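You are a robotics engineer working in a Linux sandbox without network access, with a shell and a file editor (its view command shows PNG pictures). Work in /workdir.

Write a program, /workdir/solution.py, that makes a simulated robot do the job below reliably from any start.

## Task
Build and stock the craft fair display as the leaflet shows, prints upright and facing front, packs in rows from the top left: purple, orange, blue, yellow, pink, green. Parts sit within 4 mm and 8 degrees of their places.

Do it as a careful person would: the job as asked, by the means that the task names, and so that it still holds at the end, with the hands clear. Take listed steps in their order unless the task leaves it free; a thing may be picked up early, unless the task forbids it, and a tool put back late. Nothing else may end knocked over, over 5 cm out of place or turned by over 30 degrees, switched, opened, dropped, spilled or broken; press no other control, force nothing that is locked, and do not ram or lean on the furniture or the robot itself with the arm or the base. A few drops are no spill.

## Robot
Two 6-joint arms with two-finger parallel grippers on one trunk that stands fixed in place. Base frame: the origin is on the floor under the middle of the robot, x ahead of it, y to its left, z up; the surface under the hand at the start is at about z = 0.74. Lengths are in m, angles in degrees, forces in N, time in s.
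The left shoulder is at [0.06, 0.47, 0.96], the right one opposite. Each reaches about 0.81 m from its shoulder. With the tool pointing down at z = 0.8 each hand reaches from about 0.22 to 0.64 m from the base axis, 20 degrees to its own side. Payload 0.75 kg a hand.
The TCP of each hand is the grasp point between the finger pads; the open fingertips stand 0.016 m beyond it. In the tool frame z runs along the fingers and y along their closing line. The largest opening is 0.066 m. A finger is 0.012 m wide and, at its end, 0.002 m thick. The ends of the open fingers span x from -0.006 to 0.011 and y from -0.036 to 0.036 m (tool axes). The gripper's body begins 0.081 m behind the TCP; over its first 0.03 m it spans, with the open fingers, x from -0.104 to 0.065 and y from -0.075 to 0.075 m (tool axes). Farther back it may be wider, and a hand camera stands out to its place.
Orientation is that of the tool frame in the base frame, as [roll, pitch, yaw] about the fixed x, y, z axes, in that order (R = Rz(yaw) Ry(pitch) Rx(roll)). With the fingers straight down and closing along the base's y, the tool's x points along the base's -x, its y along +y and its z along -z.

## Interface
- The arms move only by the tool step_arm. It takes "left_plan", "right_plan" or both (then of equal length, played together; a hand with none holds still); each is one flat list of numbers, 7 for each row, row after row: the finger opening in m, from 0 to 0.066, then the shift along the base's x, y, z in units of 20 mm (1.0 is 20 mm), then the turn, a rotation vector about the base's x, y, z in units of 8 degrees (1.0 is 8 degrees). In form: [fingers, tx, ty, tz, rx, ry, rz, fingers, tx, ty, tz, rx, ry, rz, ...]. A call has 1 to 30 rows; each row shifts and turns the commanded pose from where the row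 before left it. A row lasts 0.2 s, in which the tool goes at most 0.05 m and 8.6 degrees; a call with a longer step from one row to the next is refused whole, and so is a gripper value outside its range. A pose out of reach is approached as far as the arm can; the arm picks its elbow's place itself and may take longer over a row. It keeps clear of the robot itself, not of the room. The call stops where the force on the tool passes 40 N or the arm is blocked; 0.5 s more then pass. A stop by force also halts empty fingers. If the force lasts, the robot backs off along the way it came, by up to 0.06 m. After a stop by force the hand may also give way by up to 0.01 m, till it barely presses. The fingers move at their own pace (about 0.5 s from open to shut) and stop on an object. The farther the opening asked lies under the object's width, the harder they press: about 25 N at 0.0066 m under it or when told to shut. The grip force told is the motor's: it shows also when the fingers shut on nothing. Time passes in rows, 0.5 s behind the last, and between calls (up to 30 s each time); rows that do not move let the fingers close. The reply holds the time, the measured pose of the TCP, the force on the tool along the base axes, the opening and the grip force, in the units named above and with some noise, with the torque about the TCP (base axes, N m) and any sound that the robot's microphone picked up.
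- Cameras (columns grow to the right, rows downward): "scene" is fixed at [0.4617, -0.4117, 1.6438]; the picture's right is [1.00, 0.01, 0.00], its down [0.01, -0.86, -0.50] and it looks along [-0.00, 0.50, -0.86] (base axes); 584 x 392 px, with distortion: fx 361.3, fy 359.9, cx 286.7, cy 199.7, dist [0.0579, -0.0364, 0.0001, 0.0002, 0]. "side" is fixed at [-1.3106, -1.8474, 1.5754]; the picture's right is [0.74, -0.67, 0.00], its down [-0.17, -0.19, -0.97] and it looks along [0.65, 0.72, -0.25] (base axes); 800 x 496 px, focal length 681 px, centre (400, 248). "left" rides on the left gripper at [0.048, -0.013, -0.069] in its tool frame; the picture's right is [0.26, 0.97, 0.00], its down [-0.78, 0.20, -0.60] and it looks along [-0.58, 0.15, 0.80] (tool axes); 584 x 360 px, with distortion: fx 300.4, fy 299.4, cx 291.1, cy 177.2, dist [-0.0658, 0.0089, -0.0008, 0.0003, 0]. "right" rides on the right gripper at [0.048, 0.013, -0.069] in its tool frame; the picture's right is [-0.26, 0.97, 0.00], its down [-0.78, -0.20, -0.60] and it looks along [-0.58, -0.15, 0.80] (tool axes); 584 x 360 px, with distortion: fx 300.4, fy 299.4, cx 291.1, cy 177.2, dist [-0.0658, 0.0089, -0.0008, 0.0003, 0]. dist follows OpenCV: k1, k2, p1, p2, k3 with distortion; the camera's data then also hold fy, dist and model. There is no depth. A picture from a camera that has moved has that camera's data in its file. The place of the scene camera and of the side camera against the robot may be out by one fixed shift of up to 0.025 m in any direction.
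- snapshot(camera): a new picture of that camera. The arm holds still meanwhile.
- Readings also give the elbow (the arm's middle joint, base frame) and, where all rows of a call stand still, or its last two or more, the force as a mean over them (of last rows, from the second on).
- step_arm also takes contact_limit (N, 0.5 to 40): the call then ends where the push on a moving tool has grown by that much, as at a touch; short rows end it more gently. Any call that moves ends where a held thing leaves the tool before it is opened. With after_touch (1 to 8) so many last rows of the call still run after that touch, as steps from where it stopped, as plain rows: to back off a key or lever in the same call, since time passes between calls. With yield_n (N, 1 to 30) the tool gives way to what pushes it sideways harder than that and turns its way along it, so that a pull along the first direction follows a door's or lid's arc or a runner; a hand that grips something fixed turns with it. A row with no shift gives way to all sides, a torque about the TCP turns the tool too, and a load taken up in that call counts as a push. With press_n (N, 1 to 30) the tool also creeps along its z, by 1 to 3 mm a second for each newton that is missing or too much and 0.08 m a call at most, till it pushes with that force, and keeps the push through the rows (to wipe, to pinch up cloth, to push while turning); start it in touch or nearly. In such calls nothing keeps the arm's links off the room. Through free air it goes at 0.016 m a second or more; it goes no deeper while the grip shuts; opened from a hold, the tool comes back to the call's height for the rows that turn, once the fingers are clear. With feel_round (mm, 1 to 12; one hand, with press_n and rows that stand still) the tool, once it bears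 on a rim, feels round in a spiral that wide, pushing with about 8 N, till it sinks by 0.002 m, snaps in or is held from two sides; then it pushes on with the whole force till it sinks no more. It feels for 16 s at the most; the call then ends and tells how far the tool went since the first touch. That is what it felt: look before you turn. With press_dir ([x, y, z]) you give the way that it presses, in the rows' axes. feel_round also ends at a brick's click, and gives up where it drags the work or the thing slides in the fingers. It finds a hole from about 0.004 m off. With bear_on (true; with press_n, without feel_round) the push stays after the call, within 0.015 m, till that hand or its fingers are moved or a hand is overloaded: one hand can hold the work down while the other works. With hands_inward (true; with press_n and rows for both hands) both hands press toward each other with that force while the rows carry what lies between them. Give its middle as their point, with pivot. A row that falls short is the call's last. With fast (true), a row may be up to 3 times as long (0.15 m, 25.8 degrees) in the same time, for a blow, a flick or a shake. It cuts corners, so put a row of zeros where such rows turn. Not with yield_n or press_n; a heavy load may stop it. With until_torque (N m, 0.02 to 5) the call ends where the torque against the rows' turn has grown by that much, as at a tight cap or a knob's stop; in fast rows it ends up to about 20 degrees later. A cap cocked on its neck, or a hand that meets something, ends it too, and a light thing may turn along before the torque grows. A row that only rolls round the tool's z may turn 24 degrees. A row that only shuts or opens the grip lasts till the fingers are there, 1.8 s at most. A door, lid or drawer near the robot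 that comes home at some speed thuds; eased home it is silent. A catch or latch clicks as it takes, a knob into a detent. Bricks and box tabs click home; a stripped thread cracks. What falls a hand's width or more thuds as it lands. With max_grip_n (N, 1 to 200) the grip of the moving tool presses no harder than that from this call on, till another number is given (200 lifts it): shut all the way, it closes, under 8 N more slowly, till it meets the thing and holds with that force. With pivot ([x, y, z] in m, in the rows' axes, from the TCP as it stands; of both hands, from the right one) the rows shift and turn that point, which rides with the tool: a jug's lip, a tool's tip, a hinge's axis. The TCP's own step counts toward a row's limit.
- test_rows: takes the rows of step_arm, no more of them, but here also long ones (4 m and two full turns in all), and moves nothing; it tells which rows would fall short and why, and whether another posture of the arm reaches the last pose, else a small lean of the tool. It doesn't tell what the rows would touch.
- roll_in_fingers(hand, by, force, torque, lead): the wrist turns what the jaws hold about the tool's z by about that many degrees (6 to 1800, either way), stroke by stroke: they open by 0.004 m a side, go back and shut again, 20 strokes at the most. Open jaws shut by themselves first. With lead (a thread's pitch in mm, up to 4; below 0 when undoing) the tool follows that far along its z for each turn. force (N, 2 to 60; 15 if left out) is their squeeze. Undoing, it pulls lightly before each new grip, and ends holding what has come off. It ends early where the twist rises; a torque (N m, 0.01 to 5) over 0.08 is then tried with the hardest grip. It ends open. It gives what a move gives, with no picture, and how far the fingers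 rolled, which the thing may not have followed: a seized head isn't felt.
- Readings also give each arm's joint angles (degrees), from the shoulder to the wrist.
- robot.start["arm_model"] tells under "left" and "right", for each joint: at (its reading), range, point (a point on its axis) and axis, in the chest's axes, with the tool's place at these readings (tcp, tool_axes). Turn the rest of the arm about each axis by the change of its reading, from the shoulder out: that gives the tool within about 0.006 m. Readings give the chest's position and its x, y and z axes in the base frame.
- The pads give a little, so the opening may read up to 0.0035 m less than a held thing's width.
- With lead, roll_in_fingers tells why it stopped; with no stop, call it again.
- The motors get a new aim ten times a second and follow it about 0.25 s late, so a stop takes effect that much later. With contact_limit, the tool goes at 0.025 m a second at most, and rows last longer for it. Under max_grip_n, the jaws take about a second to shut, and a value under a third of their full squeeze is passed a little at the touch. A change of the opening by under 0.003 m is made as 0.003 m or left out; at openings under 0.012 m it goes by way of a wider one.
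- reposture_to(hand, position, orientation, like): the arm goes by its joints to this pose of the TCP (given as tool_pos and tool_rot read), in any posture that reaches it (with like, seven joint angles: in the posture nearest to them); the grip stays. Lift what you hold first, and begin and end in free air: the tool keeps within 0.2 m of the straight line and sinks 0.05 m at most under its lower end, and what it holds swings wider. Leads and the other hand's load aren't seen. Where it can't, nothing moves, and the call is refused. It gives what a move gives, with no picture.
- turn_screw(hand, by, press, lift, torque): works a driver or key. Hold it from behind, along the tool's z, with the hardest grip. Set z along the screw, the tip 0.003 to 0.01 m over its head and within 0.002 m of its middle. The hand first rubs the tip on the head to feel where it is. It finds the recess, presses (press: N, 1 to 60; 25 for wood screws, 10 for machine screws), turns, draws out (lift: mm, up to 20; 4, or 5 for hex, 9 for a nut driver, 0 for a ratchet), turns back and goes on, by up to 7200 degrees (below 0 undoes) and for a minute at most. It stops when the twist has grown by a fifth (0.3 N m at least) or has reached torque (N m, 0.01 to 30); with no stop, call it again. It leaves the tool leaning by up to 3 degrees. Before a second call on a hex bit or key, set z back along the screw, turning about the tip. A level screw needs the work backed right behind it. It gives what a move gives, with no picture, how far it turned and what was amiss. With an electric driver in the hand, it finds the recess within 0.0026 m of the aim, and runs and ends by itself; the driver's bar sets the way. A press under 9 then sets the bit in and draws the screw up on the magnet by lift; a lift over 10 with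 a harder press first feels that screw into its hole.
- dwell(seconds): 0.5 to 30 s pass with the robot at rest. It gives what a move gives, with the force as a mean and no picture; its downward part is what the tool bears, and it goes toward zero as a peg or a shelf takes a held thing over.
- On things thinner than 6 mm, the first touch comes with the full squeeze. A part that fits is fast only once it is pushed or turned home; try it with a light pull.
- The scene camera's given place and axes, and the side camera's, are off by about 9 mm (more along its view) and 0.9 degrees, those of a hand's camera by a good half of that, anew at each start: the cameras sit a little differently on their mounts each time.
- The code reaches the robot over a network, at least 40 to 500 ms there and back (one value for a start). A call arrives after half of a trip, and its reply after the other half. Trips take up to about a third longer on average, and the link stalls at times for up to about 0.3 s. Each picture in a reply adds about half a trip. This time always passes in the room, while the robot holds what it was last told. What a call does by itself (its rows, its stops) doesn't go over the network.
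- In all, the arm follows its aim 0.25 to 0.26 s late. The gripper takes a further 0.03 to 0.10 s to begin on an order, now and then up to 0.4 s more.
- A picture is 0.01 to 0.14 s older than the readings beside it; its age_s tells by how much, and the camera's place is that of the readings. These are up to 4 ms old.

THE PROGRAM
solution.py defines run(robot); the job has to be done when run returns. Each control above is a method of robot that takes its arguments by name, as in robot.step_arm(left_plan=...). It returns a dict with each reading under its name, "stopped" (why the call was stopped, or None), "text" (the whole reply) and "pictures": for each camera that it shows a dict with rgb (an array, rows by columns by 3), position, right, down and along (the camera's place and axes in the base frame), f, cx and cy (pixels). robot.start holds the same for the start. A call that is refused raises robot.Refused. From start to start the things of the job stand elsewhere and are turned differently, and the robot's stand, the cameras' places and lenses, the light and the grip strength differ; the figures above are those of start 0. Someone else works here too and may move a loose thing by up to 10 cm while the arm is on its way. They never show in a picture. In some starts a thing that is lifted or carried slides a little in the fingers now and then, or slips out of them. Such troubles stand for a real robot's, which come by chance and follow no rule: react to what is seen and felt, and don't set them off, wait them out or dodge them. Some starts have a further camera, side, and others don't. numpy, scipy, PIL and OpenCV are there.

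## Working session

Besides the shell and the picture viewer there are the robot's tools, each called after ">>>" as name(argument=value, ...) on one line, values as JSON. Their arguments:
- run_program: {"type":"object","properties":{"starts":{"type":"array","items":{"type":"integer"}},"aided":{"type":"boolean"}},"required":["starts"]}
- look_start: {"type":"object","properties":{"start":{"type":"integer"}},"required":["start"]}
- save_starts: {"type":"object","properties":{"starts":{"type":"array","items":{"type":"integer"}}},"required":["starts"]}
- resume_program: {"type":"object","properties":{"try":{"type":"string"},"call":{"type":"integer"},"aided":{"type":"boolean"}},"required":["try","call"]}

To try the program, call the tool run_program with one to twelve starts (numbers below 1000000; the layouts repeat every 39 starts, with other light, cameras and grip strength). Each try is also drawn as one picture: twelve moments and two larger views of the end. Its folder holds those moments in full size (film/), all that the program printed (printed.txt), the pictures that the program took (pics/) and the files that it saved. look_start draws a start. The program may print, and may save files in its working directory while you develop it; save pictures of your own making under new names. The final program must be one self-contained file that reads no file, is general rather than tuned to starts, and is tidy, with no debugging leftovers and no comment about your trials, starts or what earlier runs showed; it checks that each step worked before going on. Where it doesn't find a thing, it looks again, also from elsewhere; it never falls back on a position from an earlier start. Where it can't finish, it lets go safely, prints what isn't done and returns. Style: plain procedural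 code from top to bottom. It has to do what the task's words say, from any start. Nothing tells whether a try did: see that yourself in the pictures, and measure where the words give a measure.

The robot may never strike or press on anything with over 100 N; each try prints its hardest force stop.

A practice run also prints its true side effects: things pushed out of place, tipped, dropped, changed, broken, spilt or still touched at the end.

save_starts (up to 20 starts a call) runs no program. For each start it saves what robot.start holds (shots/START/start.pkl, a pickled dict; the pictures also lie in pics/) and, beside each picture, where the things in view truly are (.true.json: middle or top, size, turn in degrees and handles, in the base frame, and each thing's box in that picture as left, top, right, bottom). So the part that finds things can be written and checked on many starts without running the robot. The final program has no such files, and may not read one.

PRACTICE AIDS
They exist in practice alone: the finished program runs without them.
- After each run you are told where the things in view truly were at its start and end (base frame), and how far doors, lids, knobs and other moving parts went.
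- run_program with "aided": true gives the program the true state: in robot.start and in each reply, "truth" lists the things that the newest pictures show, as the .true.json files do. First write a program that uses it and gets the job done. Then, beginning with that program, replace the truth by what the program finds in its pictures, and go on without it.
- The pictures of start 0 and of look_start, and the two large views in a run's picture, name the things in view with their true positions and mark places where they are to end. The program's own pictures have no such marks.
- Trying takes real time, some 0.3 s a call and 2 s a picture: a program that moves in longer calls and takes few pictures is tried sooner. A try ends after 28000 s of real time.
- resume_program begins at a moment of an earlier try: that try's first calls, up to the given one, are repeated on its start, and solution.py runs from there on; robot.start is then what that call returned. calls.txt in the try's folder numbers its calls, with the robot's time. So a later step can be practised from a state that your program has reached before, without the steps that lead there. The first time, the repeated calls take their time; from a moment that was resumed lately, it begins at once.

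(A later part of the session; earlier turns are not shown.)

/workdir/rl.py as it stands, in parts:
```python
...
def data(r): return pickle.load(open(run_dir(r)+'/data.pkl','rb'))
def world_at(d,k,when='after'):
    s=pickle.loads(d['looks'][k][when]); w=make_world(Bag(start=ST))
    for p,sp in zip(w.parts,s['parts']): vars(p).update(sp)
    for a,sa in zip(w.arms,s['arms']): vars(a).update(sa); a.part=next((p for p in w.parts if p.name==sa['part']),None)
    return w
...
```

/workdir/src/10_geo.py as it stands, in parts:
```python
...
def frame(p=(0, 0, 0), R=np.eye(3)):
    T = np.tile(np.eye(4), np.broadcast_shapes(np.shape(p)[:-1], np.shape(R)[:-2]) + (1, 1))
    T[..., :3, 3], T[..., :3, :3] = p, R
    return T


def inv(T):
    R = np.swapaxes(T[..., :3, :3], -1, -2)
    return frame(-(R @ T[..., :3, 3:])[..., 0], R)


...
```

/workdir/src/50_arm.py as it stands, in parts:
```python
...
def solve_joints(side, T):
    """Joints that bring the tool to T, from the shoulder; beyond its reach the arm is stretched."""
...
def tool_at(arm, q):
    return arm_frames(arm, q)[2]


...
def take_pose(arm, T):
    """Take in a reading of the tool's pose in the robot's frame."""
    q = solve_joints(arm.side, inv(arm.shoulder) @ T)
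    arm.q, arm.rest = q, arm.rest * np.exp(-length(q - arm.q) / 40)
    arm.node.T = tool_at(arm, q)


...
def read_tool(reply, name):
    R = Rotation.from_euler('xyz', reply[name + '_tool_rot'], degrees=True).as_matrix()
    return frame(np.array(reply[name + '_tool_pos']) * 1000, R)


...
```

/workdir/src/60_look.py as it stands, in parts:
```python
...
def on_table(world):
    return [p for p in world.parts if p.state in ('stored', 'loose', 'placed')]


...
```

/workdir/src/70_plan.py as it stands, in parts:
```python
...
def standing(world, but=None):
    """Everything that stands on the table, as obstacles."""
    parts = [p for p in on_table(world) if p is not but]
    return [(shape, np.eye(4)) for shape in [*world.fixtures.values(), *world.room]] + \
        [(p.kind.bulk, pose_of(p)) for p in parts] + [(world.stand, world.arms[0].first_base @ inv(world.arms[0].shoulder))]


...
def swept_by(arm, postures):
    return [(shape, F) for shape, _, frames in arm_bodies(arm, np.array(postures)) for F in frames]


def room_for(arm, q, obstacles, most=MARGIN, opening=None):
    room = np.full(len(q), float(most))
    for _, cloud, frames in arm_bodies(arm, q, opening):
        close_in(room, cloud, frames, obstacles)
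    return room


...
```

```bash
cd /workdir; cat tail.py build.py rl.py; ls runs | tail -30; ls runs/015_start7
```

```text
# ================================================================ DEV TAIL
import pickle, time, os, traceback, re
np.set_printoptions(precision=2, suppress=True, linewidth=200)
DEV = Bag(f=None, clock=0, n=0, pics=[], calls=[], world=None, truth=None, t0=time.time(), looks=[], depth=0)
def log(*a):
    print('%6.1f' % DEV.clock, *a, file=DEV.f, flush=True)
class Spy:
    def __init__(s, r): s.r, s.start, s.Refused = r, r.start, r.Refused
    def __getattr__(s, name):
        def call(**kw):
            t = time.time(); rep = getattr(s.r, name)(**kw); DEV.n += 1
            DEV.clock = rep.get('clock', DEV.clock); DEV.last = rep
            if 'truth' in rep: DEV.truth = rep['truth']
            DEV.calls.append((name, kw, {k: v for k, v in rep.items() if k != 'pictures'}, time.time() - t))
            if rep.get('stopped'): log('  STOPPED', rep['stopped'], rep['text'][:300])
            for line in rep['text'].split('\n'):
                if not re.match(r'(clock|left_|right_|chest|left joints|right joints|stops so far|taken|stopped)', line): log('  TEXT', line[:200])
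            return rep
        return call
def draw(view, scale=1.5):
    im = cv2.resize(np.clip(view.rgb, 0, 255).astype(np.uint8), None, fx=scale, fy=scale, interpolation=cv2.INTER_CUBIC)
    s = edge_samples(view, [k for k, it in enumerate(view.items) if len(it.shape.p)], 4)
    if len(s.p):
        wh, we = edge_candidates(view, s, 3, 2); ok = (we * np.exp(-.5 * (wh / .5) ** 2)).sum(1) > .1
        for p, o in zip(s.pixel, ok):
            x, y = ((p + .5) * scale - .5); cv2.circle(im, (int(x * 16), int(y * 16)), 14, (0, 255, 0) if o else (255, 0, 0), -1, cv2.LINE_AA, 4)
    return np.ascontiguousarray(im[::-1, ::-1])
def snapshot_state(world):
    return dict(arms=[{k: (v if k not in ('part',) else (v and v.name)) for k, v in vars(a).items() if k not in ('rows', 'stated_mounts')} for a in world.arms],
                parts=[dict(name=p.name, sort=p.sort, state=p.state, colour=p.colour, home=p.home and Bag(goal=p.home.goal, state=p.home.state, rests_on=[]), chain=p.chain, node=p.node) for p in world.parts])
_hand_view = hand_view
def hand_view(world, arm):
    v = _hand_view(world, arm); DEV.pics.append((DEV.n, arm.name, v.rgb.astype(np.uint8), v.lens, arm.q.copy(), arm.width)); return v
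_look = look
def look(world, arms, parts=(), tries=30, **kw):
    before = pickle.dumps(snapshot_state(world)); old = [pose_of(p) for p in parts]; tools = [a.node.T for a in arms]; t = time.process_time()
    m = _look(world, arms, parts, tries, **kw); t = time.process_time() - t
    DEV.looks.append(dict(n=DEV.n, arms=[a.name for a in arms], parts=[p.name for p in parts], before=before, after=pickle.dumps(snapshot_state(world)), pics=list(range(len(DEV.pics) - len(arms), len(DEV.pics))), truth=DEV.truth))
    out = ['  look#%d n%d' % (len(DEV.looks) - 1, DEV.n), '%.1fs' % t, 'known %.2f/%d' % share_found(m, known_names(world) - {p.name for p in parts})]
    for a, T in zip(arms, tools): out += [a.name[0], to_six(inv(T) @ a.node.T).round(1)]
    log(*out)
    for p in on_table(world):
        if refutes(m, p): log('       REFUTED', p.name, p.state, '%.2f/%d' % share_found(m, [p.name]))
    for p, T in zip(parts, old):
        log('      ', p.name, p.state, '%.2f/%d' % share_found(m, [p.name]), 'at', to_six(pose_of(p)).round(1), 'moved', to_six(inv(T) @ pose_of(p)).round(1), 'sd', np.sqrt(np.diag(p.node.post)).round(1), *(['slip', to_six(p.node.T).round(1)] if p.state == 'held' else []))
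    return m
_play = play
def play(world, touching=()):
    want = {a.name: (a.plan[-1], len(a.rows)) for a in world.arms if a.rows}
    r = _play(world, touching)
    for a in world.arms:
        if a.name in want:
            q, n = want[a.name]; T = tool_at(a, q)
            log('    play n%d' % DEV.n, a.name[0], n, 'at', a.node.T[:3, 3].round(1), 'miss', (a.node.T - T)[:3, 3].round(1), 'dq', (a.q - q).round(2), 'w %.1f' % a.width, 'F', np.array(DEV.last[a.name + '_ft_force']))
    return r
def gs(g): T = g.T[0]; return 'w%d p%s a%s c%s' % (g.width[0], put(T, PAD).round().astype(int), T[:3, 2].round(2), T[:3, 0].round(2))
def traced(name, describe):
    f = globals()[name]
    def g(*a, **kw):
        log(name.upper(), describe(*a, **kw), 'real %.0f' % (time.time() - DEV.t0))
        try: return f(*a, **kw)
        except Setback as e: log('SETBACK in', name, e); raise
    globals()[name] = g
traced('do_job', lambda w, j: j.name)
traced('pick_up', lambda w, p: '%s %s cost %.1f %s' % (p.part.name, p.arm.name, p.cost, gs(p.grip)))
traced('hand_over', lambda w, p: '%s at %s' % (gs(p.taken), to_six(p.meeting).round()))
traced('put_in', lambda w, a, j, way: '%s %s' % (a.name, gs(held_grip(a))))
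traced('put_back', lambda w: '')
traced('get_clear', lambda w: '')
_find_route = find_route
def find_route(arm, goal, obstacles):
    r = _find_route(arm, goal, obstacles)
    if r[1] > 0: log('  SHORT', arm.name, '%.1f' % r[1])
    return r
_take_stock = take_stock
def take_stock(world, jobs, views=None):
    log('TAKE_STOCK'); t = time.process_time(); _take_stock(world, jobs, views)
    log('  stock %.0fs' % (time.process_time() - t), [(p.name, p.state, p.colour) for p in world.parts if p.state == 'missing' or (p.sort == 'pack' and DEV.n < 60)])
    for p in world.parts:
        if p.state == 'loose' or (p.state == 'placed' and not p.job): log('       ', p.name, p.state, pose_of(p)[:3, 3].round(1), Rotation.from_matrix(pose_of(p)[:3, :3]).as_euler('yxz', degrees=True).round(1))
_make_world = make_world
def make_world(robot):
    DEV.world = _make_world(robot); return DEV.world
_make_jobs = make_jobs
def make_jobs():
    DEV.jobs = _make_jobs()[:JOB_LIMIT]; return DEV.jobs
_run = run
def run(robot):
    DEV.f = open('log.txt', 'w'); DEV.truth0 = DEV.truth = robot.start.get('truth'); DEV.t0 = time.time()
    try: _run(Spy(robot))
    except Exception: print(traceback.format_exc()[-1200:]); log(traceback.format_exc())
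    for a in DEV.world.arms: log(a.name, 'errors', a.errors[6:], 'mount', to_six(inv(a.mount.T0) @ a.mount.T), 'board', to_six(a.shoulder @ inv(a.base)))
    pics = [(n, name, cv2.imencode('.png', rgb)[1], lens, q, w) for n, name, rgb, lens, q, w in DEV.pics]
    pickle.dump(dict(pics=pics, calls=DEV.calls, looks=DEV.looks, truth0=DEV.truth0), open('data.pkl', 'wb'))
    print('sim %.0f s, real %.0f s, cpu %.0f s, from %s, calls %d, done %d' % (DEV.clock, time.time() - DEV.t0, time.process_time(), time.strftime('%H:%M:%S', time.gmtime(DEV.t0)), DEV.n, sum(bool(j.part) for j in DEV.jobs)))
import sys,glob
s=''.join(open(f).read() for f in sorted(glob.glob('/workdir/src/*.py')))
if len(sys.argv)>1:
    s+=open('/workdir/tail.py').read()+'JOB_LIMIT = 99\n'+'\n'.join(sys.argv[2:])+'\n'
open('/workdir/solution.py','w').write(s); compile(s,'solution.py','exec'); print(len(s.split('\n')),'lines')
# helpers for logged runs
exec(open('/workdir/dev.py').read()); exec(src('10','20','30','40','50','60','70','8','90'))
import os
if os.path.exists('/tmp/kinds.pkl') and os.path.getmtime('/tmp/kinds.pkl')>os.path.getmtime('/workdir/src/30_kit.py'): K=pickle.load(open('/tmp/kinds.pkl','rb'))
else: K=part_kinds(); pickle.dump(K,open('/tmp/kinds.pkl','wb'))
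part_kinds=lambda:K
ST=pickle.load(open('/workdir/shots/0/start.pkl','rb'))
def run_dir(r): return sorted(glob.glob(f'/workdir/runs/{r}*'))[0]
def data(r): return pickle.load(open(run_dir(r)+'/data.pkl','rb'))
def world_at(d,k,when='after'):
    s=pickle.loads(d['looks'][k][when]); w=make_world(Bag(start=ST))
    for p,sp in zip(w.parts,s['parts']): vars(p).update(sp)
    for a,sa in zip(w.arms,s['arms']): vars(a).update(sa); a.part=next((p for p in w.parts if p.name==sa['part']),None)
    return w
def pic_view(d,i,w):
    n,name,png,lens,q,width=d['pics'][i]; arm=w.arms[name=='right']
    v=Bag(rgb=cv2.imdecode(png,cv2.IMREAD_COLOR).astype(np.float32),lens=lens,chain=[arm.node,arm.mount],arm=arm,q=q,width=width); v.items=table_items(w)+arm_items(w,arm); return v
def look_views(d,k,when='after'):
    w=world_at(d,k,when); return w,[pic_view(d,i,w) for i in d['looks'][k]['pics']]
if __name__=='__main__' and sys.argv[0].endswith('rl.py'):
    d=data(sys.argv[1]); ims=[];lab=[]
    for k in eval(sys.argv[2]):
        w,vs=look_views(d,k,sys.argv[5] if len(sys.argv)>5 else 'after')
        for v in vs: ims.append(draw(v,float(sys.argv[4]) if len(sys.argv)>4 else 1.3)); lab.append(f'{k} {v.arm.name}')
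    montage(ims,int(sys.argv[3]),'/workdir/v/m.png',1,lab)
006_start0
007_start0
008_start3
009_start3
010_start0
010_start1
011_start0
012_start0
013_start0
013_start1
013_start2
013_start3
013_start5
013_start8
014_start0
014_start1
014_start2
014_start3
015_start0
015_start10
015_start13
015_start14
015_start16
015_start2
015_start3
015_start4
015_start5
015_start6
015_start7
015_start8
calls.txt
data.pkl
film
film.png
log.txt
pics
printed.txt
solution.py
```

```bash
cd /workdir; for s in 7; do grep -v ' play ' runs/015_start$s/log.txt | cut -c1-230 | tail -70; done
```

```text
 232.8 SETBACK in hand_over the shelf 3 has slipped out
 232.8 SETBACK in do_job the shelf 3 has slipped out
 232.8 GET_CLEAR  real 466
 232.8 TAKE_STOCK
 236.7   look#28 n130 0.2s known 0.94/517 l [-0.1 -0.4 -0.   0.  -0.  -0. ]
 236.7        REFUTED side 1 placed 0.00/28
 236.7   look#29 n131 0.2s known 0.91/643 r [-0.  -0.3  0.5 -0.1 -0.1  0.1]
 240.6   look#30 n133 0.1s known 1.00/114 l [ 0.1  0.2 -0.  -0.1 -0.1 -0.1]
 240.6   look#31 n134 0.2s known 0.95/804 r [ 0.3  0.5 -0.1  0.1 -0.   0.1]
 244.0   look#32 n136 0.2s known 0.90/519 r [-1.   0.6 -0.   0.  -0.   0.1]
 254.4   look#33 n138 0.1s known 1.00/225 l [ 0.2  0.2  0.  -0.1  0.  -0.1]
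 254.4   look#34 n139 0.1s known 0.95/395 r [-0.4  0.4 -0.2  0.1  0.1  0.1]
 258.2   look#35 n141 0.2s known 0.99/505 l [-0.2  0.2 -0.1 -0.1  0.1 -0. ]
 258.2   look#36 n142 0.1s known 0.94/284 r [ 0.1  0.7 -0.2  0.1 -0.  -0. ]
 263.6   look#37 n144 0.2s known 0.94/577 l [ 0.2  0.2 -0.1 -0.1  0.1 -0. ]
 263.6   look#38 n145 0.2s known 0.93/737 r [ 0.4 -0.2  0.2 -0.  -0.  -0. ]
 276.6   look#39 n147 0.1s known 1.00/153 l [ 0.1  0.3 -0.1 -0.2 -0.  -0. ]
 276.6   look#40 n148 0.2s known 0.92/544 r [-0.1 -0.7 -0.3 -0.2 -0.1 -0.1]
 281.7   look#41 n150 0.2s known 0.91/524 r [ 0.3  0.4 -0.1  0.  -0.1  0. ]
 281.7   stock 33s [('shelf 3', 'missing', None)]
 281.7         spray loose [-178.8 -360.1   -0.7] [  0.1  -0.  150.6]
 281.7 DO_JOB top shelf real 576
 281.7 SETBACK in do_job the part is not found
 281.7 GET_CLEAR  real 576
 281.7 TAKE_STOCK
 295.6   look#42 n152 0.1s known 0.97/462 l [-0.2  0.2  0.1 -0.2 -0.  -0. ]
 295.6   look#43 n153 0.2s known 0.90/611 r [ 0.  -0.2  0.3 -0.  -0.1  0. ]
 299.1   look#44 n155 0.1s known 0.90/311 l [-0.1  0.3 -0.  -0.2  0.  -0.1]
 299.1   look#45 n156 0.2s known 0.93/661 r [ 0.5  0.3  0.2 -0.1 -0.1  0.1]
 302.1   look#46 n158 0.1s known 0.98/468 l [ 0.1  0.3  0.1 -0.1  0.1 -0.1]
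 302.1   look#47 n159 0.2s known 0.92/767 r [ 0.1  0.3  0.1 -0.  -0.  -0. ]
 313.9   look#48 n161 0.1s known 0.99/404 l [ 0.4  0.1  0.2 -0.2  0.1 -0.1]
 313.9   look#49 n162 0.1s known 0.93/375 r [-0.4 -0.1 -0.5  0.1  0.1  0.1]
 321.0   look#50 n164 0.1s known 0.99/204 l [ 0.1 -0.  -0.  -0.1  0.  -0.1]
 321.0   look#51 n165 0.1s known 0.94/439 r [ 0.3 -0.6 -0.3 -0.1 -0.  -0.1]
 325.0   look#52 n167 0.1s known 0.96/448 l [ 0.2  0.6 -0.4 -0.1  0.1  0. ]
 325.0   look#53 n168 0.1s known 0.96/636 r [ 0.3 -0.3 -0.5 -0.1 -0.  -0. ]
 338.0   look#54 n170 0.1s known 0.97/552 l [-0.   0.5  0.3 -0.1  0.1 -0. ]
 338.0   look#55 n171 0.2s known 0.91/884 r [ 0.2 -0.3 -0.1 -0.2  0.   0. ]
 338.0   stock 33s []
 338.0         shelf 3 loose [-75.3 400.3   4. ] [68.9 -3.3 86.9]
 338.0         spray loose [-179.5 -359.9   -0.9] [ -0.5  -0.  152.2]
 338.0 DO_JOB top shelf real 705
 338.0 PICK_UP shelf 3 left cost 46.3 w22 p[  -3 -100   11] a[1. 0. 0.] c[0. 1. 0.] real 705
 356.3   look#56 n173 0.5s known 1.00/171 l [-0.2 -0.5  0.7  0.2  0.   0. ]
 356.3        shelf 3 loose 0.63/62 at [-74.9 395.6   4.  -54.3  50.6  72.8] moved [-1.7 -0.6 -4.4 -0.6 -0.5 -1.4] sd [1.5 0.3 0.8 0.4 2.  0.9]
 361.6 SETBACK in pick_up the grip on the shelf 3 has missed
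 361.6 SETBACK in do_job the grip on the shelf 3 has missed
 361.6 GET_CLEAR  real 735
 364.7 TAKE_STOCK
 367.7   look#57 n180 0.1s known 0.99/371 l [ 0.   0.4  0.4  0.1 -0.1  0.1]
 367.7        REFUTED shelf 3 loose 0.03/93
 367.7   look#58 n181 0.2s known 0.93/814 r [-0.2 -0.3 -0.  -0.1 -0.  -0.1]
 370.9   look#59 n183 0.2s known 0.92/777 l [ 0.1  0.  -0.4  0.  -0.  -0. ]
 370.9   look#60 n184 0.2s known 0.92/781 r [ 0.3 -0.  -0.3 -0.   0.  -0. ]
 381.9   look#61 n186 0.1s known 1.00/248 l [ 0.2 -0.3 -0.2 -0.1  0.  -0.1]
 381.9   look#62 n187 0.2s known 0.93/541 r [ 0.2 -0.4 -0.2  0.   0.1 -0. ]
 386.2   look#63 n189 0.2s known 0.97/345 l [ 0.   0.3  0.1 -0.  -0.  -0.1]
 386.2   look#64 n190 0.2s known 0.91/531 r [ 0.3 -0.2 -0.4 -0.  -0.1 -0.1]
 391.8   look#65 n192 0.1s known 0.98/391 l [ 0.1  0.2  0.  -0.2 -0.  -0. ]
 391.8   look#66 n193 0.1s known 0.92/259 r [ 0.2 -0.4 -0.2 -0.1  0.1 -0. ]
 394.9   look#67 n195 0.1s known 0.98/438 l [-0.1  0.1 -0.  -0.1 -0.1 -0. ]
 398.3   look#68 n197 0.1s known 0.91/539 l [-0.1  0.3 -0.1 -0.  -0.   0. ]
 410.0   look#69 n199 0.1s known 0.94/470 l [-0.3  0.5  0.2 -0.  -0.1  0. ]
 410.0   look#70 n200 0.2s known 0.92/888 r [ 0.5 -0.3 -0.4 -0.  -0.  -0. ]
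 410.0   stock 32s [('shelf 3', 'missing', None)]
 410.0         spray loose [-178.  -361.1   -0.1] [  1.    0.2 152. ]
 410.0 GET_CLEAR  real 835
 427.5 left errors [-0.61  0.04  0.59  0.04 -0.06  0.02  0.36  0.38  0.05  0.21  2.57 -3.07 -0.   -0.15  0.1   0.33  0.47  0.  ] mount [0.75 1.96 8.29 0.13 0.3  0.1 ] board [482.4  101.8  746.42  -0.18   0.17  -0.46]
 427.5 right errors [-0.5   0.22  0.12  0.08 -0.16  0.   -0.52 -0.35  0.09  0.85 -0.63  0.59  0.    0.03 -0.02  0.08 -0.08  0.  ] mount [-0.19 -1.13 -6.41 -0.12  0.51 -0.13] board [500.51 104.53 749.17  -0.17  -0.33  -0.3 ]
```

```bash
cd /workdir; awk '$1>155 && $1<234' runs/015_start7/log.txt | cut -c1-210
```

```text
 155.4     play n89 l 12 at [-163.3  180.6   74. ] miss [ 0.7 -0.6 -0.2] dq [-0.03  0.03  0.    0.13 -0.29  0.  ] w 65.9 F [ 0.6 -1.   3.1]
 155.4   look#19 n90 0.5s known 0.93/343 l [-0.   0.3 -0.5 -0.1 -0.1 -0. ]
 155.4        shelf 2 loose 1.00/197 at [-164.5  160.6    0.8    0.2    1.2    5.3] moved [ 0.3  1.   0.4  0.3 -1.1  0. ] sd [0.6 0.4 0.5 0.3 1.7 0.1]
 157.7     play n91 l 3 at [-165.   181.1   51.3] miss [ 0.4 -0.5 -0.5] dq [-0.03  0.19 -0.16  0.17  0.04  0.2 ] w 32.0 F [ 1.  -1.2  2.5]
 159.3     play n92 l 4 at [-165.4  182.    24.9] miss [0.6 0.4 0.1] dq [-0.14  0.02 -0.05  0.06  0.03  0.07] w 32.0 F [ 1.8 -1.4  2.6]
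 160.7     play n93 l 2 at [-165.3  182.    24.7] miss [ 0.1  0.  -0.2] dq [ 0.02  0.02  0.04 -0.1  -0.12 -0.4 ] w 19.1 F [ 1.8 -0.3  3.3]
 162.1     play n94 l 3 at [-166.   182.6   48.5] miss [-0.7  0.5 -0.1] dq [ 0.09 -0.03  0.1  -0.24  0.07 -0.03] w 18.7 F [ 0.   0.3 -5.7]
 162.1 PUT_IN left w20 p[ 0 25 15] a[ 0. -0. -1.] c[ 0.  1. -0.] real 315
 162.1   SHORT left 2.2
 167.7     play n95 l 21 at [-27.4  21.2 115.2] miss [-0.6 -0.8  1.6] dq [ 0.17 -0.19  0.02 -0.16  0.04  0.25] w 18.7 F [ 0.5 -1.3  2.1]
 167.7     play n95 r 8 at [  46.8 -158.8   82.1] miss [-0.7  0.2 -0.3] dq [ 0.13 -0.21  0.42 -0.2  -0.36 -0.09] w 65.9 F [-7.4 -4.7  0.8]
 167.7   look#20 n97 1.3s known 0.98/522 r [-0.3 -0.2 -0.  -0.1  0.1  0. ] l [-0.1 -0.3 -0.  -0.1 -0.1  0. ]
 167.7        shelf 2 held 0.93/187 at [-27.8  -0.6  91.1  -0.4   0.1  -0.1] moved [-0.5 -0.3 -0.2 -0.5  0.3 -0.1] sd [0.3 0.1 0.2 0.7 0.1 0. ] slip [-0.4 -0.1  0.3  0.3 -0.3  0.1]
 167.7        side 1 placed 1.00/9 at [-0.4 85.2  3.1 -1.2  0.1 -0.3] moved [-0.1  0.   0.2 -0.2 -0.4  0. ] sd [0.8 1.  0.5 1.9 1.2 1. ]
 167.7        side 2 placed 0.82/106 at [  0.5 -84.6   3.    0.3   0.1   0.1] moved [-0.1  0.1  0.2  0.3  0.1 -0.1] sd [0.2 0.7 0.2 0.7 0.2 0.6]
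 171.1     play n98 l 5 at [-10.   21.7  90.8] miss [-0.2 -0.5  0.5] dq [ 0.03 -0.12  0.11  0.07 -0.14 -0.29] w 18.7 F [-0.1 -0.6  2.7]
 172.3     play n99 l 2 at [-10.2  22.9  83.3] miss [-0.4  0.7 -1. ] dq [-0.01  0.18 -0.15 -0.05  0.31  0.1 ] w 18.7 F [-1.5  0.8  2.3]
 173.7     play n100 l 3 at [-9.2 21.8 73.5] miss [ 0.6 -0.4  1.3] dq [-0.03  0.15 -0.55  0.04  0.53 -0.04] w 18.7 F [-0.1 -0.4  2.3]
 174.9     play n101 l 2 at [-9.2 21.  69.4] miss [ 0.7 -1.2  2.2] dq [ 0.04  0.09 -0.61  0.04  0.51  0.04] w 18.7 F [ 0.7 -1.3  4.2]
 174.9   look#21 n103 1.3s known 0.97/458 r [-0.2 -0.   0.1 -0.   0.1  0.1] l [-0.3 -0.3 -0.3 -0.2  0.1 -0.1]
 174.9        shelf 2 held 0.89/263 at [-9.  -0.9 45.3  0.  -1.1  0.1] moved [ 0.2 -0.3  0.1  0.  -1.1  0.1] sd [0.3 0.1 0.2 0.8 0.2 0. ] slip [-0.5 -0.   0.4 -0.6 -0.4  0.1]
 174.9        side 1 placed 0.00/0 at [-0.4 85.2  3.1 -1.2  0.1 -0.3] moved [0. 0. 0. 0. 0. 0.] sd [1.  1.  0.8 2.  2.  1. ]
 174.9        side 2 placed 0.83/84 at [  0.6 -84.6   3.    0.4  -0.1   0. ] moved [ 0.1  0.   0.   0.1 -0.2 -0. ] sd [0.2 0.7 0.2 0.7 0.2 0.5]
 177.9     play n104 l 2 at [-9.5 21.  66.9] miss [-0.5  0.2 -2.5] dq [ 0.03  0.05  0.42 -0.03 -0.55  0.  ] w 32.0 F [ 2.3 -3.   2. ]
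 179.6     play n105 l 4 at [ -9.3  20.8 105. ] miss [ 0.5 -0.1  0.1] dq [ 0.    0.26 -0.51 -0.08  0.46  0.1 ] w 32.0 F [ 1.  -0.5 -5.4]
 179.6   look#22 n107 1.4s known 0.96/567 r [ 0.  -0.2  0.1 -0.   0.   0.1] l [-0.5 -0.3 -0.3 -0.1 -0.1 -0.1]
 179.6        shelf 2 placed 0.92/263 at [-8.9 -0.7 45.2  0.1 -1.   0. ] moved [ 0.1  0.2 -0.   0.1  0.1 -0.1] sd [0.3 0.3 0.2 0.1 0.7 0.1]
 179.6        side 1 placed 0.00/0 at [-0.4 85.2  3.1 -1.2  0.1 -0.3] moved [0. 0. 0. 0. 0. 0.] sd [1.  1.  0.8 2.  2.  1. ]
 179.6        side 2 placed 0.81/109 at [  0.5 -84.4   3.    0.5  -0.1   0.2] moved [-0.   0.2 -0.   0.1 -0.   0.2] sd [0.2 0.6 0.2 0.5 0.2 0.5]
 179.6 DO_JOB top shelf real 363
 179.6 PICK_UP shelf 3 left cost 34.6 w20 p[  0 100  15] a[ 0.   -0.26 -0.97] c[ 0.    0.97 -0.26] real 364
 187.4     play n108 l 23 at [122.6 456.5  75.9] miss [ 1.4 -0.6  2.3] dq [ 0.08 -0.18 -0.12  0.05 -0.09  0.39] w 65.9 F [ 1.  -0.2  2.7]
 187.4   look#23 n109 0.6s known 0.80/254 l [ 0.3 -0.5 -0.8 -0.1 -0.1  0.1]
 187.4        shelf 3 loose 0.95/167 at [125.5 346.3   0.7   0.1  -1.3   1.5] moved [ 0.3  0.8  0.6 -0.2 -0.5 -0.1] sd [0.3 0.4 0.5 0.2 0.8 0.1]
 190.0     play n110 l 4 at [122.  450.6  52.3] miss [ 0.4 -1.3  0.8] dq [ 0.14 -0.16  0.16  0.01 -0.17 -0.06] w 32.0 F [1.2 0.9 2.3]
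 191.6     play n111 l 4 at [122.5 444.9  24.6] miss [ 0.2  0.  -0.9] dq [ 0.01  0.08  0.01 -0.01 -0.15 -0.09] w 32.0 F [2.4 1.2 2.9]
 193.0     play n112 l 2 at [122.1 444.6  24. ] miss [-0.4 -0.3 -0.6] dq [ 0.02 -0.05  0.23  0.02 -0.17 -0.03] w 18.7 F [4.8 0.7 5.3]
 194.4     play n113 l 3 at [121.  444.8  45.6] miss [-1.1  0.1 -2.3] dq [ 0.05  0.06  0.32 -0.25 -0.25  0.12] w 19.1 F [ 2.8  0.9 -4.9]
 194.4 HAND_OVER w20 p[  0 -25  11] a[0. 0. 1.] c[ 0. -1.  0.] at [-139.  -97.  268.   -5. -150.  -72.] real 386
 203.8     play n115 l 37 at [-99.4  12.9 342.8] miss [29.1 30.3 13.8] dq [-4.42 -0.82  0.35  2.3   1.99  2.68] w 21.8 F [-2.2 19.9  9.9]
 203.8     play n115 r 18 at [-106.5 -181.9  272.6] miss [ 25.1 -25.5 -15.2] dq [-3.63  0.83  0.18 -2.75  0.76 -3.27] w 65.9 F [ -1.  -17.7  -6.8]
 203.8   look#24 n117 1.5s known 0.85/451 r [-0.4 -0.3 -0.2 -0.1 -0.1  0. ] l [ 0.4  0.8  0.4 -0.1  0.1 -0.1]
 203.8        shelf 3 held 0.17/287 at [-130.6  -56.5  274.2   51.    97.8   39.6] moved [ 18.3  -2.4  25.2  -4.7 -92.1  10.6] sd [0.5 0.2 1.2 1.1 0.7 0.3] slip [-3.7  0.2  2.4 -3.1 -9.8 -2.9]
 203.8 SETBACK in hand_over the shelf 3 is not seen in the hand
 203.8 SETBACK in do_job the shelf 3 is not seen in the hand
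 203.8 GET_CLEAR  real 409
 203.8 DO_JOB top shelf real 409
 203.8 HAND_OVER w20 p[   0 -100   11] a[ 0.    0.5  -0.87] c[0.   0.87 0.5 ] at [-159.  -86.  283.   34.   78.   19.] real 410
 214.9     play n119 l 6 at [-155.6  -18.8  322. ] miss [-21.8 -20.2  -8. ] dq [ 3.13  0.82 -0.58 -1.74 -0.8  -2.28] w 19.1 F [-1.9  0.7  0.7]
 214.9     play n119 r 37 at [-119.4 -195.7  217.4] miss [-12.2  16.8   8.3] dq [ 2.47 -0.23 -0.35  2.14 -0.32  1.97] w 65.9 F [-7.7 -3.6  3.2]
 214.9   look#25 n121 0.8s known 0.00/0 r [ 0.7  0.4  0.5 -0.1 -0.1  0. ] l [ 0.5  0.3  0.7 -0.1  0.1 -0. ]
 214.9        shelf 3 held 0.12/182 at [-166.5  -79.7  260.7   42.9   70.9   31.6] moved [27.  14.7  8.4 -3.2  0.9 13.6] sd [0.2 0.4 1.  1.9 0.4 0.6] slip [  8.5  -4.   -2.8  -1.9 -23.5   0.5]
 214.9 SETBACK in hand_over the shelf 3 is not seen in the hand
 214.9 SETBACK in do_job the shelf 3 is not seen in the hand
 214.9 GET_CLEAR  real 431
 214.9 DO_JOB top shelf real 431
 214.9 HAND_OVER w20 p[   0 -100   11] a[ 0.    0.5  -0.87] c[0.   0.87 0.5 ] at [-159.  -86.  286.   37.   62.   28.] real 431
 220.1     play n122 l 7 at [-160.7  -25.3  342.6] miss [-6.1 -5.1 -1.4] dq [ 0.78 -0.13  0.21 -0.48 -0.55 -0.49] w 19.1 F [-4.4  2.   2.7]
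 220.1     play n122 r 15 at [ -91.1 -197.2  214.4] miss [-3.9  4.7  2.9] dq [ 0.68 -0.11 -0.05  0.61 -0.04  0.58] w 65.9 F [-9.4 -5.7  1.9]
 220.1   look#26 n124 0.7s known 1.00/35 r [ 0.4 -0.2  0.6 -0.  -0.1  0. ] l [ 0.3  0.3  0.6 -0.   0.1 -0. ]
 220.1        shelf 3 held 0.11/141 at [-147.8  -82.1  278.9   45.7  -24.3   -5.8] moved [ 15.9   1.1  12.5   0.1 -90.1   1.3] sd [0.2 0.5 1.  1.5 0.4 0.5] slip [  9.7  -4.6  -6.6  -1.9 -24.5   1.4]
 220.1 SETBACK in hand_over the shelf 3 is not seen in the hand
 220.1 SETBACK in do_job the shelf 3 is not seen in the hand
 220.1 GET_CLEAR  real 442
 220.1 DO_JOB top shelf real 442
 220.1 PUT_BACK  real 442
 220.1 HAND_OVER w20 p[ 0  0 11] a[ 0.    0.5  -0.87] c[0.   0.87 0.5 ] at [ -40. -110.  281.   52.   -8.    5.] real 443
 226.2     play n125 l 18 at [-58.7 -64.4 351.1] miss [-1.8 -2.1 -0.6] dq [ 0.35  0.05  0.08  0.23 -0.07 -0.02] w 19.1 F [-5.3  4.4  2.4]
 226.2     play n125 r 18 at [ -41.6 -187.9  295.6] miss [-1.4  1.2  2. ] dq [ 0.17 -0.11  0.02  0.27  0.17 -0.05] w 65.9 F [ 6.8  3.4 -1.8]
 226.2   look#27 n127 1.3s known 0.90/399 r [ 0.1  0.   0.7 -0.1 -0.   0. ] l [ 0.2  0.2  0.4 -0.1  0.2 -0.1]
 226.2        shelf 3 held 0.20/178 at [ -34.6 -114.7  284.3   50.   -86.   -44.8] moved [  7.9   0.4   4.2   4.  -88.8  -8.4] sd [0.7 0.4 2.2 1.9 0.8 0.6] slip [  8.7  -6.4   0.1  -0.8 -32.6  -1.4]
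 226.2 SETBACK in hand_over the shelf 3 is not seen in the hand
 226.2 SETBACK in put_back the shelf 3 is not seen in the hand
 226.2 SETBACK in do_job the shelf 3 is not seen in the hand
 226.2 GET_CLEAR  real 457
 226.2 DO_JOB top shelf real 457
 226.2 HAND_OVER w20 p[   0 -100   11] a[ 0.    0.5  -0.87] c[0.   0.87 0.5 ] at [ -73. -169.  163.    4.   38.   -4.] real 457
 232.8   STOPPED stopped in row 20 (left hand): the held thing left the tool; the commanded pose is now the measured one clock: 232.8
 232.8   TEXT heard: thud, thud
 232.8     play n128 l 31 at [-231.1  -58.5   89.7] miss [-169.    26.9  -95.4] dq [-11.46  -0.96   9.82  78.36   8.91  14.75] w 0.0 F [-0.4  1.5  0.3]
 232.8     play n128 r 12 at [ -41.1 -312.4  213.3] miss [0.  1.5 0.2] dq [ 0.13 -0.2   0.26  0.09 -0.5  -0.16] w 65.9 F [2.8 0.9 1.2]
 232.8 SETBACK in hand_over the shelf 3 has slipped out
 232.8 SETBACK in do_job the shelf 3 has slipped out
 232.8 GET_CLEAR  real 466
 232.8 TAKE_STOCK
```

```bash
cd /workdir; export OMP_NUM_THREADS=1; python rl.py 015_start7 '[23,24,25]' 3 1.0 before; ls runs/015_start7/film runs/015_start7/pics | head -30; cat rp.py
```

```text
runs/015_start7/film:
00_0s.png
01_12s.png
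02_50s.png
03_74s.png
04_94s.png
05_114s.png
06_155s.png
07_187s.png
08_226s.png
09_277s.png
10_356s.png
11_428s.png

runs/015_start7/pics:
000_left.json
000_left.png
000_right.json
000_right.png
000_scene.json
000_scene.png
000_side.json
000_side.png
002_left.json
002_left.png
003_right.json
003_right.png
006_left.json
006_left.png
007_right.json
# replay the rows of calls a..b in the model: python rp.py RUN look a b
exec(open('rl.py').read())
d=data(sys.argv[1]); k,a,b=map(int,sys.argv[2:5]); w=world_at(d,k)
if len(sys.argv)>5: exec(sys.argv[5])
prev=[c[2] for c in d['calls'][:a-1] if c[0]=='step_arm'][-1]
T={}
for arm in w.arms: take_pose(arm,read_tool(prev,arm.name)); T[arm.name]=read_tool(prev,arm.name); arm.width=prev[arm.name+'_width']*1000
names=[*w.fixtures,'backdrop']+[p.name for p in on_table(w)]+['stand']
for n in range(a,b+1):
    name,kw,rep,_=d['calls'][n-1]
    if name!='step_arm': continue
    rows={arm.name:np.reshape(kw[arm.name+'_plan'],(-1,7)) for arm in w.arms if arm.name+'_plan' in kw}
    for i in range(len(next(iter(rows.values())))):
        out=[]
        for arm in w.arms:
            if arm.name in rows:
                r=rows[arm.name][i]; F=T[arm.name]; T[arm.name]=frame(F[:3,3]+r[1:4]*20,Rotation.from_rotvec(r[4:]*8,degrees=True).as_matrix()@F[:3,:3]); arm.opening=int(round(r[0]*1000))
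                arm.q=solve_joints(arm.side,inv(arm.shoulder)@T[arm.name])
        for arm in w.arms:
            obs=standing(w); rooms=[room_for(arm,arm.q[None],[o],60)[0] for o in obs]; j=np.argmin(rooms)
            out+=[arm.name[0],tool_at(arm,arm.q)[:3,3].round(),arm.q.round(),'%.0f %s'%(rooms[j],names[j] if len(names)==len(obs) else j)]
        print(n,i,*out,'| arms %.0f'%room_for(w.arms[0],w.arms[0].q[None],swept_by(w.arms[1],[w.arms[1].q]),60)[0])
    for arm in w.arms: print('   read',arm.name,solve_joints(arm.side,inv(arm.shoulder)@read_tool(rep,arm.name))-arm.q)
```

View /workdir/v/m.png

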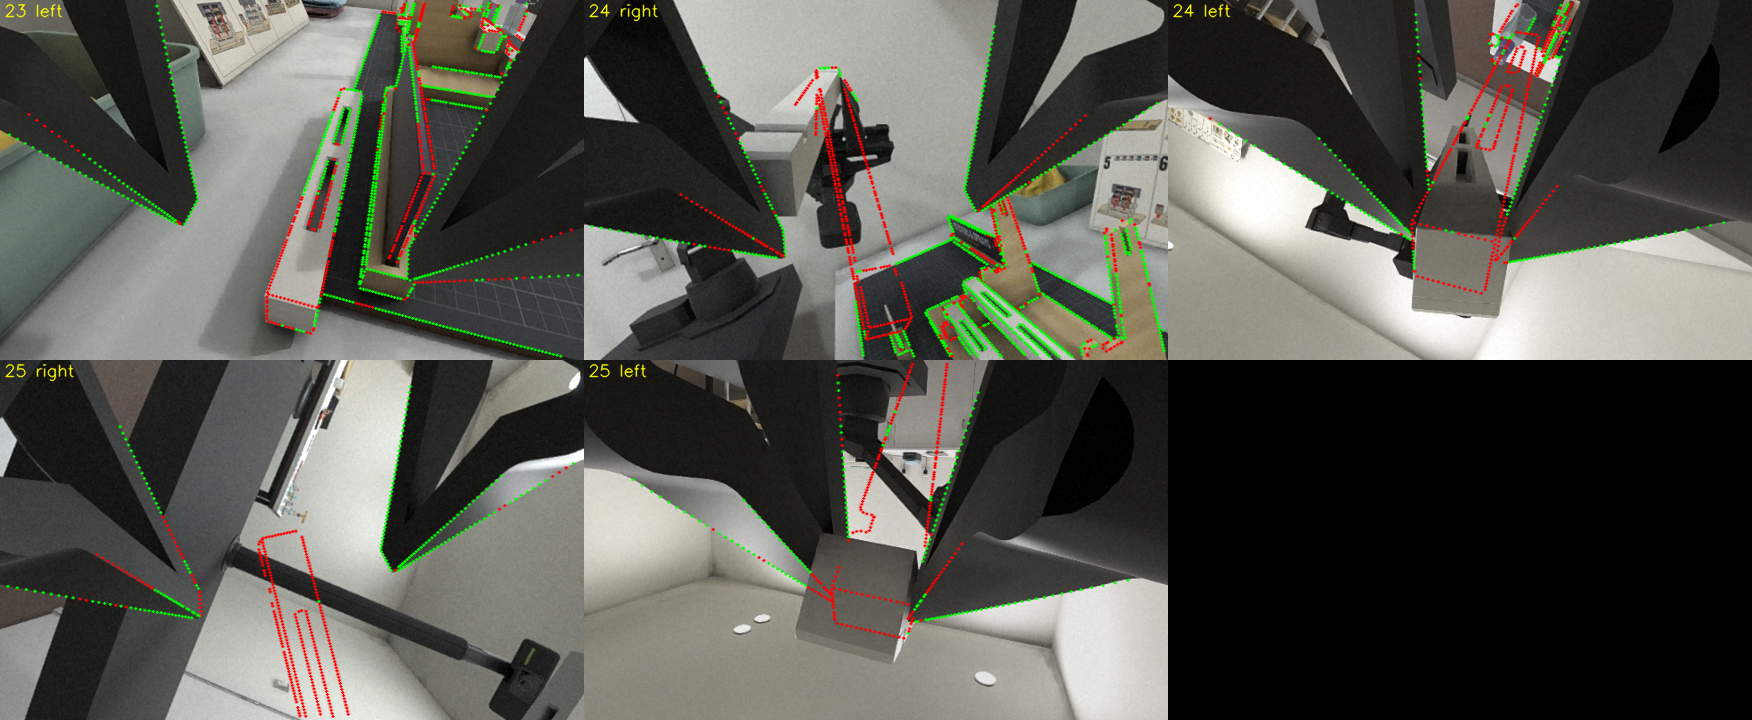

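```bash
cd /workdir; export OMP_NUM_THREADS=1; cat > rp.py <<'E'
# replay the rows of calls a..b in the model: python rp.py RUN look a b [before]
exec(open('rl.py').read())
d=data(sys.argv[1]); k,a,b=map(int,sys.argv[2:5]); w=world_at(d,k,sys.argv[5] if len(sys.argv)>5 else 'after')
prev=[c[2] for c in d['calls'][:a-1] if c[0]=='step_arm'][-1]
T={}
for arm in w.arms: take_pose(arm,read_tool(prev,arm.name)); T[arm.name]=read_tool(prev,arm.name); arm.width=prev[arm.name+'_width']*1000
names=[*w.fixtures,'wall','chest','basket','leaflet']+[p.name for p in on_table(w)]+['stand']
for n in range(a,b+1):
    name,kw,rep,_=d['calls'][n-1]
    if name!='step_arm': continue
    rows={arm.name:np.reshape(kw[arm.name+'_plan'],(-1,7)) for arm in w.arms if arm.name+'_plan' in kw}
    for i in range(len(next(iter(rows.values())))):
        out=[]
        for arm in w.arms:
            if arm.name in rows:
                r=rows[arm.name][i]; F=T[arm.name]; T[arm.name]=frame(F[:3,3]+r[1:4]*20,Rotation.from_rotvec(r[4:]*8,degrees=True).as_matrix()@F[:3,:3]); arm.opening=int(round(r[0]*1000))
                arm.q=solve_joints(arm.side,inv(arm.shoulder)@T[arm.name])
        for arm in w.arms:
            obs=standing(w); rooms=[room_for(arm,arm.q[None],[o],60)[0] for o in obs]; j=np.argmin(rooms)
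            out+=[arm.name[0],tool_at(arm,arm.q)[:3,3].round().astype(int),'%.0f %s'%(rooms[j],names[j] if len(names)==len(obs) else j)]
        print(n,i,*out,'| arms %.0f'%room_for(w.arms[0],w.arms[0].q[None],swept_by(w.arms[1],[w.arms[1].q]),60)[0])
    for arm in w.arms: print('   read',arm.name,solve_joints(arm.side,inv(arm.shoulder)@read_tool(rep,arm.name))-arm.q, rep[arm.name+'_ft_force'], rep[arm.name+'_width'])
E
python rp.py 015_start7 24 114 115 before
```

```text
114 0 l [120 451  62] 22 holder 8 r [  49 -167  111] 47 side 2 | arms 60
114 1 l [117 457  98] 22 sign r [  47 -184  141] 60 table | arms 60
114 2 l [116 459 108] 21 sign r [  46 -189  150] 60 table | arms 60
114 3 l [113 436 109] 20 sign r [  43 -189  164] 60 table | arms 60
114 4 l [109 398 118] 26 sign r [  34 -193  190] 60 table | arms 60
114 5 l [104 361 128] 35 sign r [  23 -198  213] 60 table | arms 60
114 6 l [ 97 326 139] 46 sign r [  12 -203  236] 60 table | arms 60
114 7 l [ 88 292 151] 58 sign r [  -1 -210  256] 60 table | arms 60
114 8 l [ 79 261 164] 60 table r [ -14 -218  275] 60 table | arms 60
114 9 l [ 68 231 177] 60 table r [ -28 -226  291] 60 table | arms 60
114 10 l [ 56 203 191] 43 side 1 r [ -33 -229  296] 60 table | arms 60
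114 11 l [ 43 178 205] 41 side 1 r [ -42 -217  285] 60 table | arms 60
114 12 l [ 30 154 220] 42 side 1 r [ -63 -201  283] 60 table | arms 60
114 13 l [ 17 133 235] 51 side 1 r [ -84 -186  282] 60 table | arms 60
114 14 l [  3 113 249] 60 table r [-106 -172  282] 60 table | arms 60
114 15 l [-10  96 264] 60 table r [-129 -160  283] 60 table | arms 60
114 16 l [-24  80 278] 60 table r [-136 -156  283] 60 table | arms 60
114 17 l [-38  66 292] 60 table r [-136 -156  283] 60 table | arms 60
114 18 l [-51  54 306] 60 table r [-136 -156  283] 60 table | arms 60
114 19 l [-64  43 319] 60 table r [-136 -156  283] 60 table | arms 60
114 20 l [-77  34 332] 60 table r [-136 -156  283] 60 table | arms 60
114 21 l [-89  26 344] 60 table r [-136 -156  283] 60 table | arms 60
114 22 l [-101   20  356] 60 table r [-136 -156  283] 60 table | arms 60
114 23 l [-112   15  367] 60 table r [-136 -156  283] 60 table | arms 60
114 24 l [-123   11  377] 60 table r [-136 -156  283] 60 table | arms 60
114 25 l [-133    9  386] 60 table r [-136 -156  283] 60 table | arms 47
114 26 l [-143    7  395] 60 table r [-136 -156  283] 60 table | arms 28
114 27 l [-152    7  403] 60 table r [-136 -156  283] 60 table | arms 7
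114 28 l [-161    8  410] 60 table r [-136 -156  283] 60 table | arms 3
114 29 l [-169    9  416] 60 table r [-136 -156  283] 60 table | arms 16
   read left [-2.44  0.69 -5.71 -5.13 -1.9   5.23] [5.5, -2.7, -1.6] 0.0187
   read right [ 0.19 -0.05 -1.45 -2.13 -0.09  2.05] [-4.8, -2.3, -0.5] 0.0659
115 0 l [-176   12  422] 60 table r [-136 -156  283] 60 table | arms -2
115 1 l [-178   13  423] 60 table r [-136 -156  283] 60 table | arms -1
115 2 l [-168    5  400] 60 table r [-136 -156  283] 60 table | arms -1
115 3 l [-157   -2  372] 60 table r [-136 -156  283] 60 table | arms 12
115 4 l [-148   -9  343] 60 table r [-136 -156  283] 60 table | arms 30
115 5 l [-141  -14  314] 60 table r [-136 -156  283] 60 table | arms 48
115 6 l [-139  -16  305] 60 table r [-136 -156  283] 60 table | arms 54
115 7 l [-139  -16  305] 60 table r [-136 -156  283] 60 table | arms 54
   read left [-6.55 -2.85 -3.62 -2.41 -0.7   7.25] [-2.2, 19.9, 9.9] 0.0218
   read right [-3.48  0.59 -0.94 -4.62  0.42 -1.2 ] [-1.0, -17.7, -6.8] 0.0659
```

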